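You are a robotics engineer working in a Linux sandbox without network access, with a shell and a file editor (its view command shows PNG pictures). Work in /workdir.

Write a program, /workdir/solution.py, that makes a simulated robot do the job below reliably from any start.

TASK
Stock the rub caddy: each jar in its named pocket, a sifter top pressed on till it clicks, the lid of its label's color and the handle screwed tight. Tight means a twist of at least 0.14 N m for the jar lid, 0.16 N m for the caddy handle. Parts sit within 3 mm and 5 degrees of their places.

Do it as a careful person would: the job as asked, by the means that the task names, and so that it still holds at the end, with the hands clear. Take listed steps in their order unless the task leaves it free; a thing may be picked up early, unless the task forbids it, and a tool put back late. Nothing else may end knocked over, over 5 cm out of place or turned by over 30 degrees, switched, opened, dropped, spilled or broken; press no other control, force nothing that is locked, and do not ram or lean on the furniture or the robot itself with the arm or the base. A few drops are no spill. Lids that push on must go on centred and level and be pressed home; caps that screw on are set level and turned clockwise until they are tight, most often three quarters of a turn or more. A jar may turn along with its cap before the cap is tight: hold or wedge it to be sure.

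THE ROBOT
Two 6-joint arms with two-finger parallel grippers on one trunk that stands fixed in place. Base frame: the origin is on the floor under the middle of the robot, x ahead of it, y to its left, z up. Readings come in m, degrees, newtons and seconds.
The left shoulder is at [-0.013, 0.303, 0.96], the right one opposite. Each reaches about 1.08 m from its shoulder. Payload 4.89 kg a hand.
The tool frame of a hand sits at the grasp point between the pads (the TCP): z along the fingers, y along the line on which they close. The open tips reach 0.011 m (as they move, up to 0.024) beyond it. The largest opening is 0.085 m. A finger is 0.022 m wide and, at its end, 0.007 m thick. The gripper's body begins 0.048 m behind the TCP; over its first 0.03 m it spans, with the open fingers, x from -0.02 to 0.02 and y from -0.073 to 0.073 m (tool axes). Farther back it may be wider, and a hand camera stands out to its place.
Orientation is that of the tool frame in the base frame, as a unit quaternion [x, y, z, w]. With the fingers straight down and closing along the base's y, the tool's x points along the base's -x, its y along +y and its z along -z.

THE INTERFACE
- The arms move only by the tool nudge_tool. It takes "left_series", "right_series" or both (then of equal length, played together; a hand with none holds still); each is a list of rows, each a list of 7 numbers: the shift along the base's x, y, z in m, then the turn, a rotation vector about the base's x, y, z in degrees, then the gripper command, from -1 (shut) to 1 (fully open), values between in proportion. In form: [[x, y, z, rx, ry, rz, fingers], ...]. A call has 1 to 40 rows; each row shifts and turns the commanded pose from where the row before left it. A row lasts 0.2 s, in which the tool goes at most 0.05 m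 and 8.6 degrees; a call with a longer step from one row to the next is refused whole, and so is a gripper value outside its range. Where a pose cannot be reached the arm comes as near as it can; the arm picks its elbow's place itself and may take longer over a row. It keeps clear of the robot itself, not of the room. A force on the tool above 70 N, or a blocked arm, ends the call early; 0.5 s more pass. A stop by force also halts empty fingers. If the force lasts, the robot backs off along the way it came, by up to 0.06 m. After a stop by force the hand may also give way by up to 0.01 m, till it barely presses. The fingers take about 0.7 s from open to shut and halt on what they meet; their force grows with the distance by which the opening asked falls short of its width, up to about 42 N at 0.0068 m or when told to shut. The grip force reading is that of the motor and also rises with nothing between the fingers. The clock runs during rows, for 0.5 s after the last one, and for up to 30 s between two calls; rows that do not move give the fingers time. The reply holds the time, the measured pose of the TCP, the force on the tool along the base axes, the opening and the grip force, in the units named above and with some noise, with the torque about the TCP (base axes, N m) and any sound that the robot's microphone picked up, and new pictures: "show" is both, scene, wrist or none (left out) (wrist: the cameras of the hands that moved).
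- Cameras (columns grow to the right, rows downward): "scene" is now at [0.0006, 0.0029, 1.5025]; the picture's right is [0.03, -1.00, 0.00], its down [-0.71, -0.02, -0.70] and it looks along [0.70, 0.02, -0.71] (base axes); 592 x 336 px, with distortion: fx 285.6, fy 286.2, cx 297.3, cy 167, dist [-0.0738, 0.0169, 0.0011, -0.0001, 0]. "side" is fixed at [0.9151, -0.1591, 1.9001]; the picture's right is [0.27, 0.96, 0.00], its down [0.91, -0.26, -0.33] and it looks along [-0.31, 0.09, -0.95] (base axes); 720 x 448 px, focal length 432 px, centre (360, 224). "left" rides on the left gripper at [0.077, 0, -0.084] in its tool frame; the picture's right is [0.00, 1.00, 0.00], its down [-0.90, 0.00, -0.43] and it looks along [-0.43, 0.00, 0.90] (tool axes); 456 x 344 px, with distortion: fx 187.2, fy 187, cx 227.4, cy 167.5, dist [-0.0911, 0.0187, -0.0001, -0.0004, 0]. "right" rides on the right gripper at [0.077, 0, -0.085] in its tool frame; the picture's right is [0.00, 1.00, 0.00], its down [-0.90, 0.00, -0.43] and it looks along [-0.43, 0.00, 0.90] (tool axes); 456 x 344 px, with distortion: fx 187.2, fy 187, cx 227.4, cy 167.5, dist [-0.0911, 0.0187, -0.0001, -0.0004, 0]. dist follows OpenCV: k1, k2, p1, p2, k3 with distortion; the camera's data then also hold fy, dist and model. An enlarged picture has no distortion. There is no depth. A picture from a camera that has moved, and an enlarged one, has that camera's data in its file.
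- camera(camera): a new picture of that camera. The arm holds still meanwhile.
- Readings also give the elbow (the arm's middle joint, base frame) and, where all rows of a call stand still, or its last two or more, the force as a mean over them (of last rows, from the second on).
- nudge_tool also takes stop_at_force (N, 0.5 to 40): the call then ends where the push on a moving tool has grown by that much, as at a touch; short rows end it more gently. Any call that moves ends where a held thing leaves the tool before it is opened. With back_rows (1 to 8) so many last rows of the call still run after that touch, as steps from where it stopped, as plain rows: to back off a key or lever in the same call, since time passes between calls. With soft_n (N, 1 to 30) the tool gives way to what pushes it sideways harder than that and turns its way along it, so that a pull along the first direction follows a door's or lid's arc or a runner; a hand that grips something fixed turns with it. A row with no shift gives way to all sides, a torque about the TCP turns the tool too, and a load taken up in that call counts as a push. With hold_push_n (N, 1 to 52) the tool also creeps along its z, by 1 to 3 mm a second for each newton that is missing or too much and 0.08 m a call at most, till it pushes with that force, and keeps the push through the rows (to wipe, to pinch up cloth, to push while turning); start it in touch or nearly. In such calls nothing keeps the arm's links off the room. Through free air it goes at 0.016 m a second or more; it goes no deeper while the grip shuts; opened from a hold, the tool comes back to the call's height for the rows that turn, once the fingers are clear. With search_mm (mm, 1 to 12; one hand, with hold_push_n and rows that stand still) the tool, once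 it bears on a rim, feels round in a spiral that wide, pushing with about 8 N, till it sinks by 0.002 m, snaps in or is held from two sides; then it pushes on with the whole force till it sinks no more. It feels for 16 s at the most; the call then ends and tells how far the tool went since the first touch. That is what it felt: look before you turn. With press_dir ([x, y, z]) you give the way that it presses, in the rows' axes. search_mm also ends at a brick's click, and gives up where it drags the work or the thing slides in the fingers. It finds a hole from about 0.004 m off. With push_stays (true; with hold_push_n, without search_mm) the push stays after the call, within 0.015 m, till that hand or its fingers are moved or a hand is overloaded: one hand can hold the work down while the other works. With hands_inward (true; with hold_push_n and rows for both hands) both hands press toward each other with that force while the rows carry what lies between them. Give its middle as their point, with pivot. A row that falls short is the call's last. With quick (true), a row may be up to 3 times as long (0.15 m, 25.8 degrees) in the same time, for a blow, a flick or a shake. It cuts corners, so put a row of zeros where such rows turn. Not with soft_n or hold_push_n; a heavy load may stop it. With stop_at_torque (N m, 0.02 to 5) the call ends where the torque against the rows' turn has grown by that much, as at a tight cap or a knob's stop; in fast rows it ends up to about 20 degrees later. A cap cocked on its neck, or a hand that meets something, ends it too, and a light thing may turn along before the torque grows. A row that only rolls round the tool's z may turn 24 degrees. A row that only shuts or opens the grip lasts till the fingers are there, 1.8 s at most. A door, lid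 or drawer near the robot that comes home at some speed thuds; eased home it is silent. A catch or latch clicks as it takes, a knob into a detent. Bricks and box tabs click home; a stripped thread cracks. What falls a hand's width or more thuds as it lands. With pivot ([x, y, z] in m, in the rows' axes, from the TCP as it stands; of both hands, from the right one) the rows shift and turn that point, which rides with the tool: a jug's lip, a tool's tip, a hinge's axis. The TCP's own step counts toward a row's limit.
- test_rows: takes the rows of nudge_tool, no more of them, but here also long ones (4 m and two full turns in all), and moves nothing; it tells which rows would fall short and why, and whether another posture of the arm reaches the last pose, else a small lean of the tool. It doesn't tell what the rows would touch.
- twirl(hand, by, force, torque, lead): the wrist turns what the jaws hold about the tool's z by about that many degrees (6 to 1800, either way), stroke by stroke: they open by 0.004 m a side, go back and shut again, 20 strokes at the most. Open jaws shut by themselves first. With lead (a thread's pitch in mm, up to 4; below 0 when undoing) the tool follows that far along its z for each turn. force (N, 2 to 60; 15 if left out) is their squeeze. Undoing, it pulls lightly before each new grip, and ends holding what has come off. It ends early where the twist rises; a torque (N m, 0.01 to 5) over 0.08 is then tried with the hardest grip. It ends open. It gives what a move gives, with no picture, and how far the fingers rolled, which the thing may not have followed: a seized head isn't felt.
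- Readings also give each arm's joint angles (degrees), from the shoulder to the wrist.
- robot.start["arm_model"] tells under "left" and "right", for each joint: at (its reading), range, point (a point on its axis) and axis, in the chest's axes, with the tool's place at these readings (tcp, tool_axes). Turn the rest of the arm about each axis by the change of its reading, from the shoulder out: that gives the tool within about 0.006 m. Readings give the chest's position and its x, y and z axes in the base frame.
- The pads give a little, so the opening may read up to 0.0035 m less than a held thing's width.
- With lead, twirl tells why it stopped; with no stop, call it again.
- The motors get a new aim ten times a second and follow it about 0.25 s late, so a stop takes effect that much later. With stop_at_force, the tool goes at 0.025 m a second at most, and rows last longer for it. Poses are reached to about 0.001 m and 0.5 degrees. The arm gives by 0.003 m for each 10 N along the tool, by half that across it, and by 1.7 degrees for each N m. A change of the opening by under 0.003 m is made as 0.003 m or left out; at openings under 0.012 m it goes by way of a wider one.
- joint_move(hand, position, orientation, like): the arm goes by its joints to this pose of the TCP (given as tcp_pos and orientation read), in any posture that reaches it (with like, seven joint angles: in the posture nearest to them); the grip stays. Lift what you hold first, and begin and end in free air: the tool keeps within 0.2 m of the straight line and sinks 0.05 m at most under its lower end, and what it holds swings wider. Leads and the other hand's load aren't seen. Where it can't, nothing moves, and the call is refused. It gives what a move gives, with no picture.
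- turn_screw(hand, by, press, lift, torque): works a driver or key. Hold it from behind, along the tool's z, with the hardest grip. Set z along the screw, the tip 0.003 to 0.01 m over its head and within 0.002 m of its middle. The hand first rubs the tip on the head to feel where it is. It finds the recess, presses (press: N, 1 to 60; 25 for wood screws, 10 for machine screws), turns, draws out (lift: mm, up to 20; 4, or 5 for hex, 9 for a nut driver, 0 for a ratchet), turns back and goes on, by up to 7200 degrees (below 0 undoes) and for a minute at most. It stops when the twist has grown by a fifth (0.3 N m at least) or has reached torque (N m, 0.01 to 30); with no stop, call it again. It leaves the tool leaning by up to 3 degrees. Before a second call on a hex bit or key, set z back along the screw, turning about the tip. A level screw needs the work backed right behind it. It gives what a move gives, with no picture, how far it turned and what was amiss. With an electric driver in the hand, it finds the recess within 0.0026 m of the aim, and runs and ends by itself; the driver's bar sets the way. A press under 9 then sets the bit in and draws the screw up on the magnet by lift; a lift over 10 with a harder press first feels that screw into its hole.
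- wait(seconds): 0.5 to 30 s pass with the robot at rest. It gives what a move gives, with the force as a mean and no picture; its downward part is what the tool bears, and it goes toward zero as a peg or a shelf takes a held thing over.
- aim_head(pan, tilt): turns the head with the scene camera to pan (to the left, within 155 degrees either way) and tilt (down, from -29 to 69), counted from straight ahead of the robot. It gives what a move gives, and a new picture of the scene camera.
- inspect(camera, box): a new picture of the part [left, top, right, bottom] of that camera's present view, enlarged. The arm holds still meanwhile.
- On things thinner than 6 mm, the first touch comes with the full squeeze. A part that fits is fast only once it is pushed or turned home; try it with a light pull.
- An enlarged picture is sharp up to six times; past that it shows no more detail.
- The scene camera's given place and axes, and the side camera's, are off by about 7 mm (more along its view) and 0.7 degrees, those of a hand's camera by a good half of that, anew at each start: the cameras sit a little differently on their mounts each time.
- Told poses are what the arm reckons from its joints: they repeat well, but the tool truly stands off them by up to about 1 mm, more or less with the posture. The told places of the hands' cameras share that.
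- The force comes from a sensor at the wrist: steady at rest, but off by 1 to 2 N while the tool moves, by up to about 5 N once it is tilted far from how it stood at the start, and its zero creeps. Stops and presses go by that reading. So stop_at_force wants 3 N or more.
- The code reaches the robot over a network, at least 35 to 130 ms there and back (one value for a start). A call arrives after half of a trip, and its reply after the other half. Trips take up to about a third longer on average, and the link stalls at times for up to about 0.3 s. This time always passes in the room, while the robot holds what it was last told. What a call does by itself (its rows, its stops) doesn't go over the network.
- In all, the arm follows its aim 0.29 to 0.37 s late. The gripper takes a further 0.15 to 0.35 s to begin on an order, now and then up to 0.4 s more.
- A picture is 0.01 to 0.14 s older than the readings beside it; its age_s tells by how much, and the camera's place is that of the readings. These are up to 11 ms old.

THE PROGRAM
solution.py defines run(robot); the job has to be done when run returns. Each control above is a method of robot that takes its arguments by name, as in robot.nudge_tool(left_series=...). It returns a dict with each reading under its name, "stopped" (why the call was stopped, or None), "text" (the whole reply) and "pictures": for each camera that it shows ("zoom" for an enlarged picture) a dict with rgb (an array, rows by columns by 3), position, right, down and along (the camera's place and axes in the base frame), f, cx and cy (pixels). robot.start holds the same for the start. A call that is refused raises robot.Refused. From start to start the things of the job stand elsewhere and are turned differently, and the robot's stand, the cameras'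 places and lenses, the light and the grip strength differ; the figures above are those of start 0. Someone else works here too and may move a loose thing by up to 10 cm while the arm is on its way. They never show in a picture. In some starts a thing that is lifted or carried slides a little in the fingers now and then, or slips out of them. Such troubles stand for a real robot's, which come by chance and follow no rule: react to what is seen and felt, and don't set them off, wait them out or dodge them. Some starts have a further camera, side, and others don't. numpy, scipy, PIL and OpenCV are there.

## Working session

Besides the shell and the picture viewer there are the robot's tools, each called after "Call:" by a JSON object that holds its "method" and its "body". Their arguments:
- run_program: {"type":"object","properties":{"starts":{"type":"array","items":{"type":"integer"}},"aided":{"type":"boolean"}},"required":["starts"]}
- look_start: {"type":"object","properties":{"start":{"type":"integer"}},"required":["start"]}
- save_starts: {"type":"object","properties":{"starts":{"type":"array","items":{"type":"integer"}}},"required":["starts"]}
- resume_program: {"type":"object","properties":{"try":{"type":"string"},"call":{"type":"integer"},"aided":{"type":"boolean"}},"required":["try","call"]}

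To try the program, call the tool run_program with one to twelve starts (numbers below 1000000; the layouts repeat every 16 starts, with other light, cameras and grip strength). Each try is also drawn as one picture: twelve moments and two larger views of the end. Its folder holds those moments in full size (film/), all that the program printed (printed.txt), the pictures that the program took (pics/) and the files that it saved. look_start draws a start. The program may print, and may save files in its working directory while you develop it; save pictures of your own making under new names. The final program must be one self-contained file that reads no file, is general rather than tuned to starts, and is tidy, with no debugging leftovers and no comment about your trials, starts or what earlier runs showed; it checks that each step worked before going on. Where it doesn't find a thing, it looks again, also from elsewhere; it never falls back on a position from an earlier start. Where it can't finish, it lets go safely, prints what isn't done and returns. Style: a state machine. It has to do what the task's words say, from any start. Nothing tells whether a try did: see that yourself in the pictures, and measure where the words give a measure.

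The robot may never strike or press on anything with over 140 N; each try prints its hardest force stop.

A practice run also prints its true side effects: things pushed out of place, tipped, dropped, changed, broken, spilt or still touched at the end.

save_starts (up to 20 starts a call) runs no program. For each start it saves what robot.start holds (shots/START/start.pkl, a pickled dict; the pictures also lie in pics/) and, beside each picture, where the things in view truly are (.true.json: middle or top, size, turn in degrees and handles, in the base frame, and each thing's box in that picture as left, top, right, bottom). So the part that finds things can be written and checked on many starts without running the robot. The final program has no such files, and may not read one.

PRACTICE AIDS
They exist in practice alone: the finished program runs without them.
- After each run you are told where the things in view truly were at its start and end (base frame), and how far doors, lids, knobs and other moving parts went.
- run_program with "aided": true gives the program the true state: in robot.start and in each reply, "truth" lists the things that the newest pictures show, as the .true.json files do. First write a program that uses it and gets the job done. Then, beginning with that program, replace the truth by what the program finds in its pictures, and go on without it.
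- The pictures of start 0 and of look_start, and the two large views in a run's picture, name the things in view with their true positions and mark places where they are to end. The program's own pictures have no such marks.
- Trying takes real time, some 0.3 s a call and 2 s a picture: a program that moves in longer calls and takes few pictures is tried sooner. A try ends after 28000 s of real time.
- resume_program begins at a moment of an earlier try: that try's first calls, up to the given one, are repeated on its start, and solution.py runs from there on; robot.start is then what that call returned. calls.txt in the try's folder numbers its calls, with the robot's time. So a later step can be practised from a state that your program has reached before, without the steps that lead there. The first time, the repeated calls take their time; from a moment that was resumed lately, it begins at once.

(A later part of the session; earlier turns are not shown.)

View /tmp/slips81208.png

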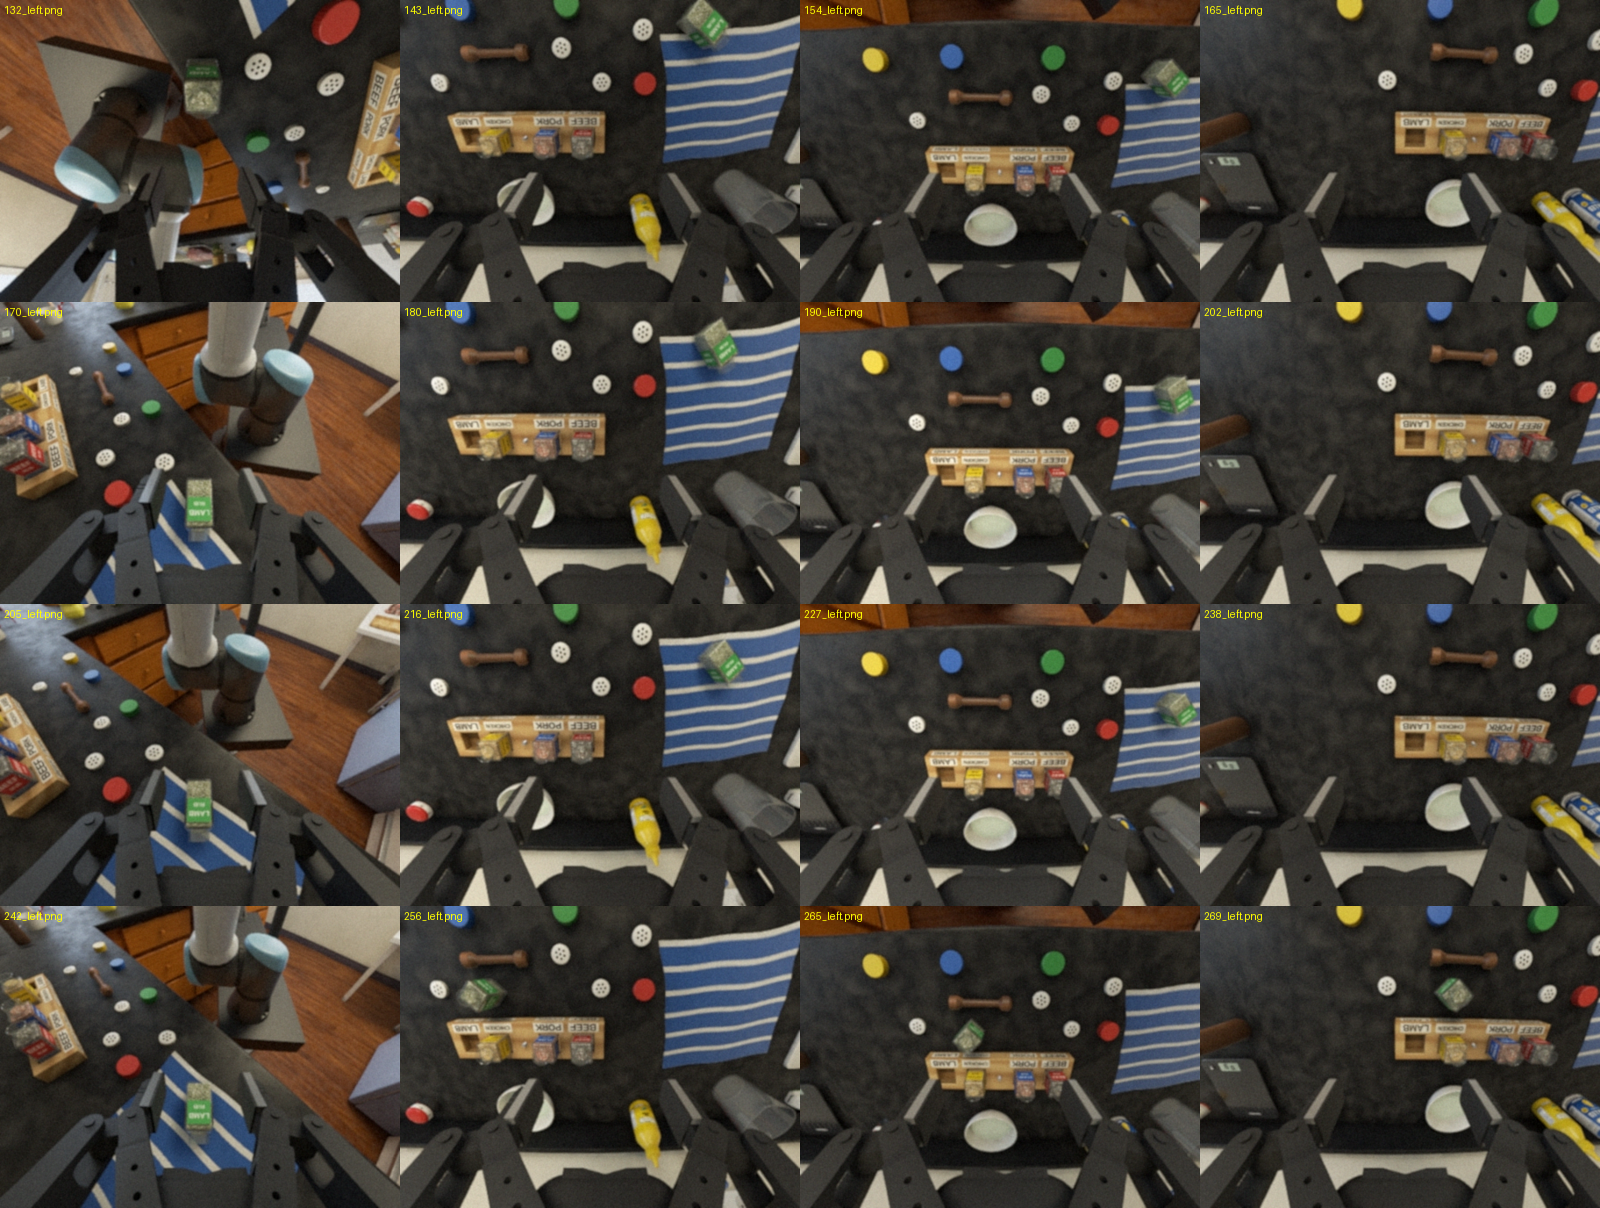

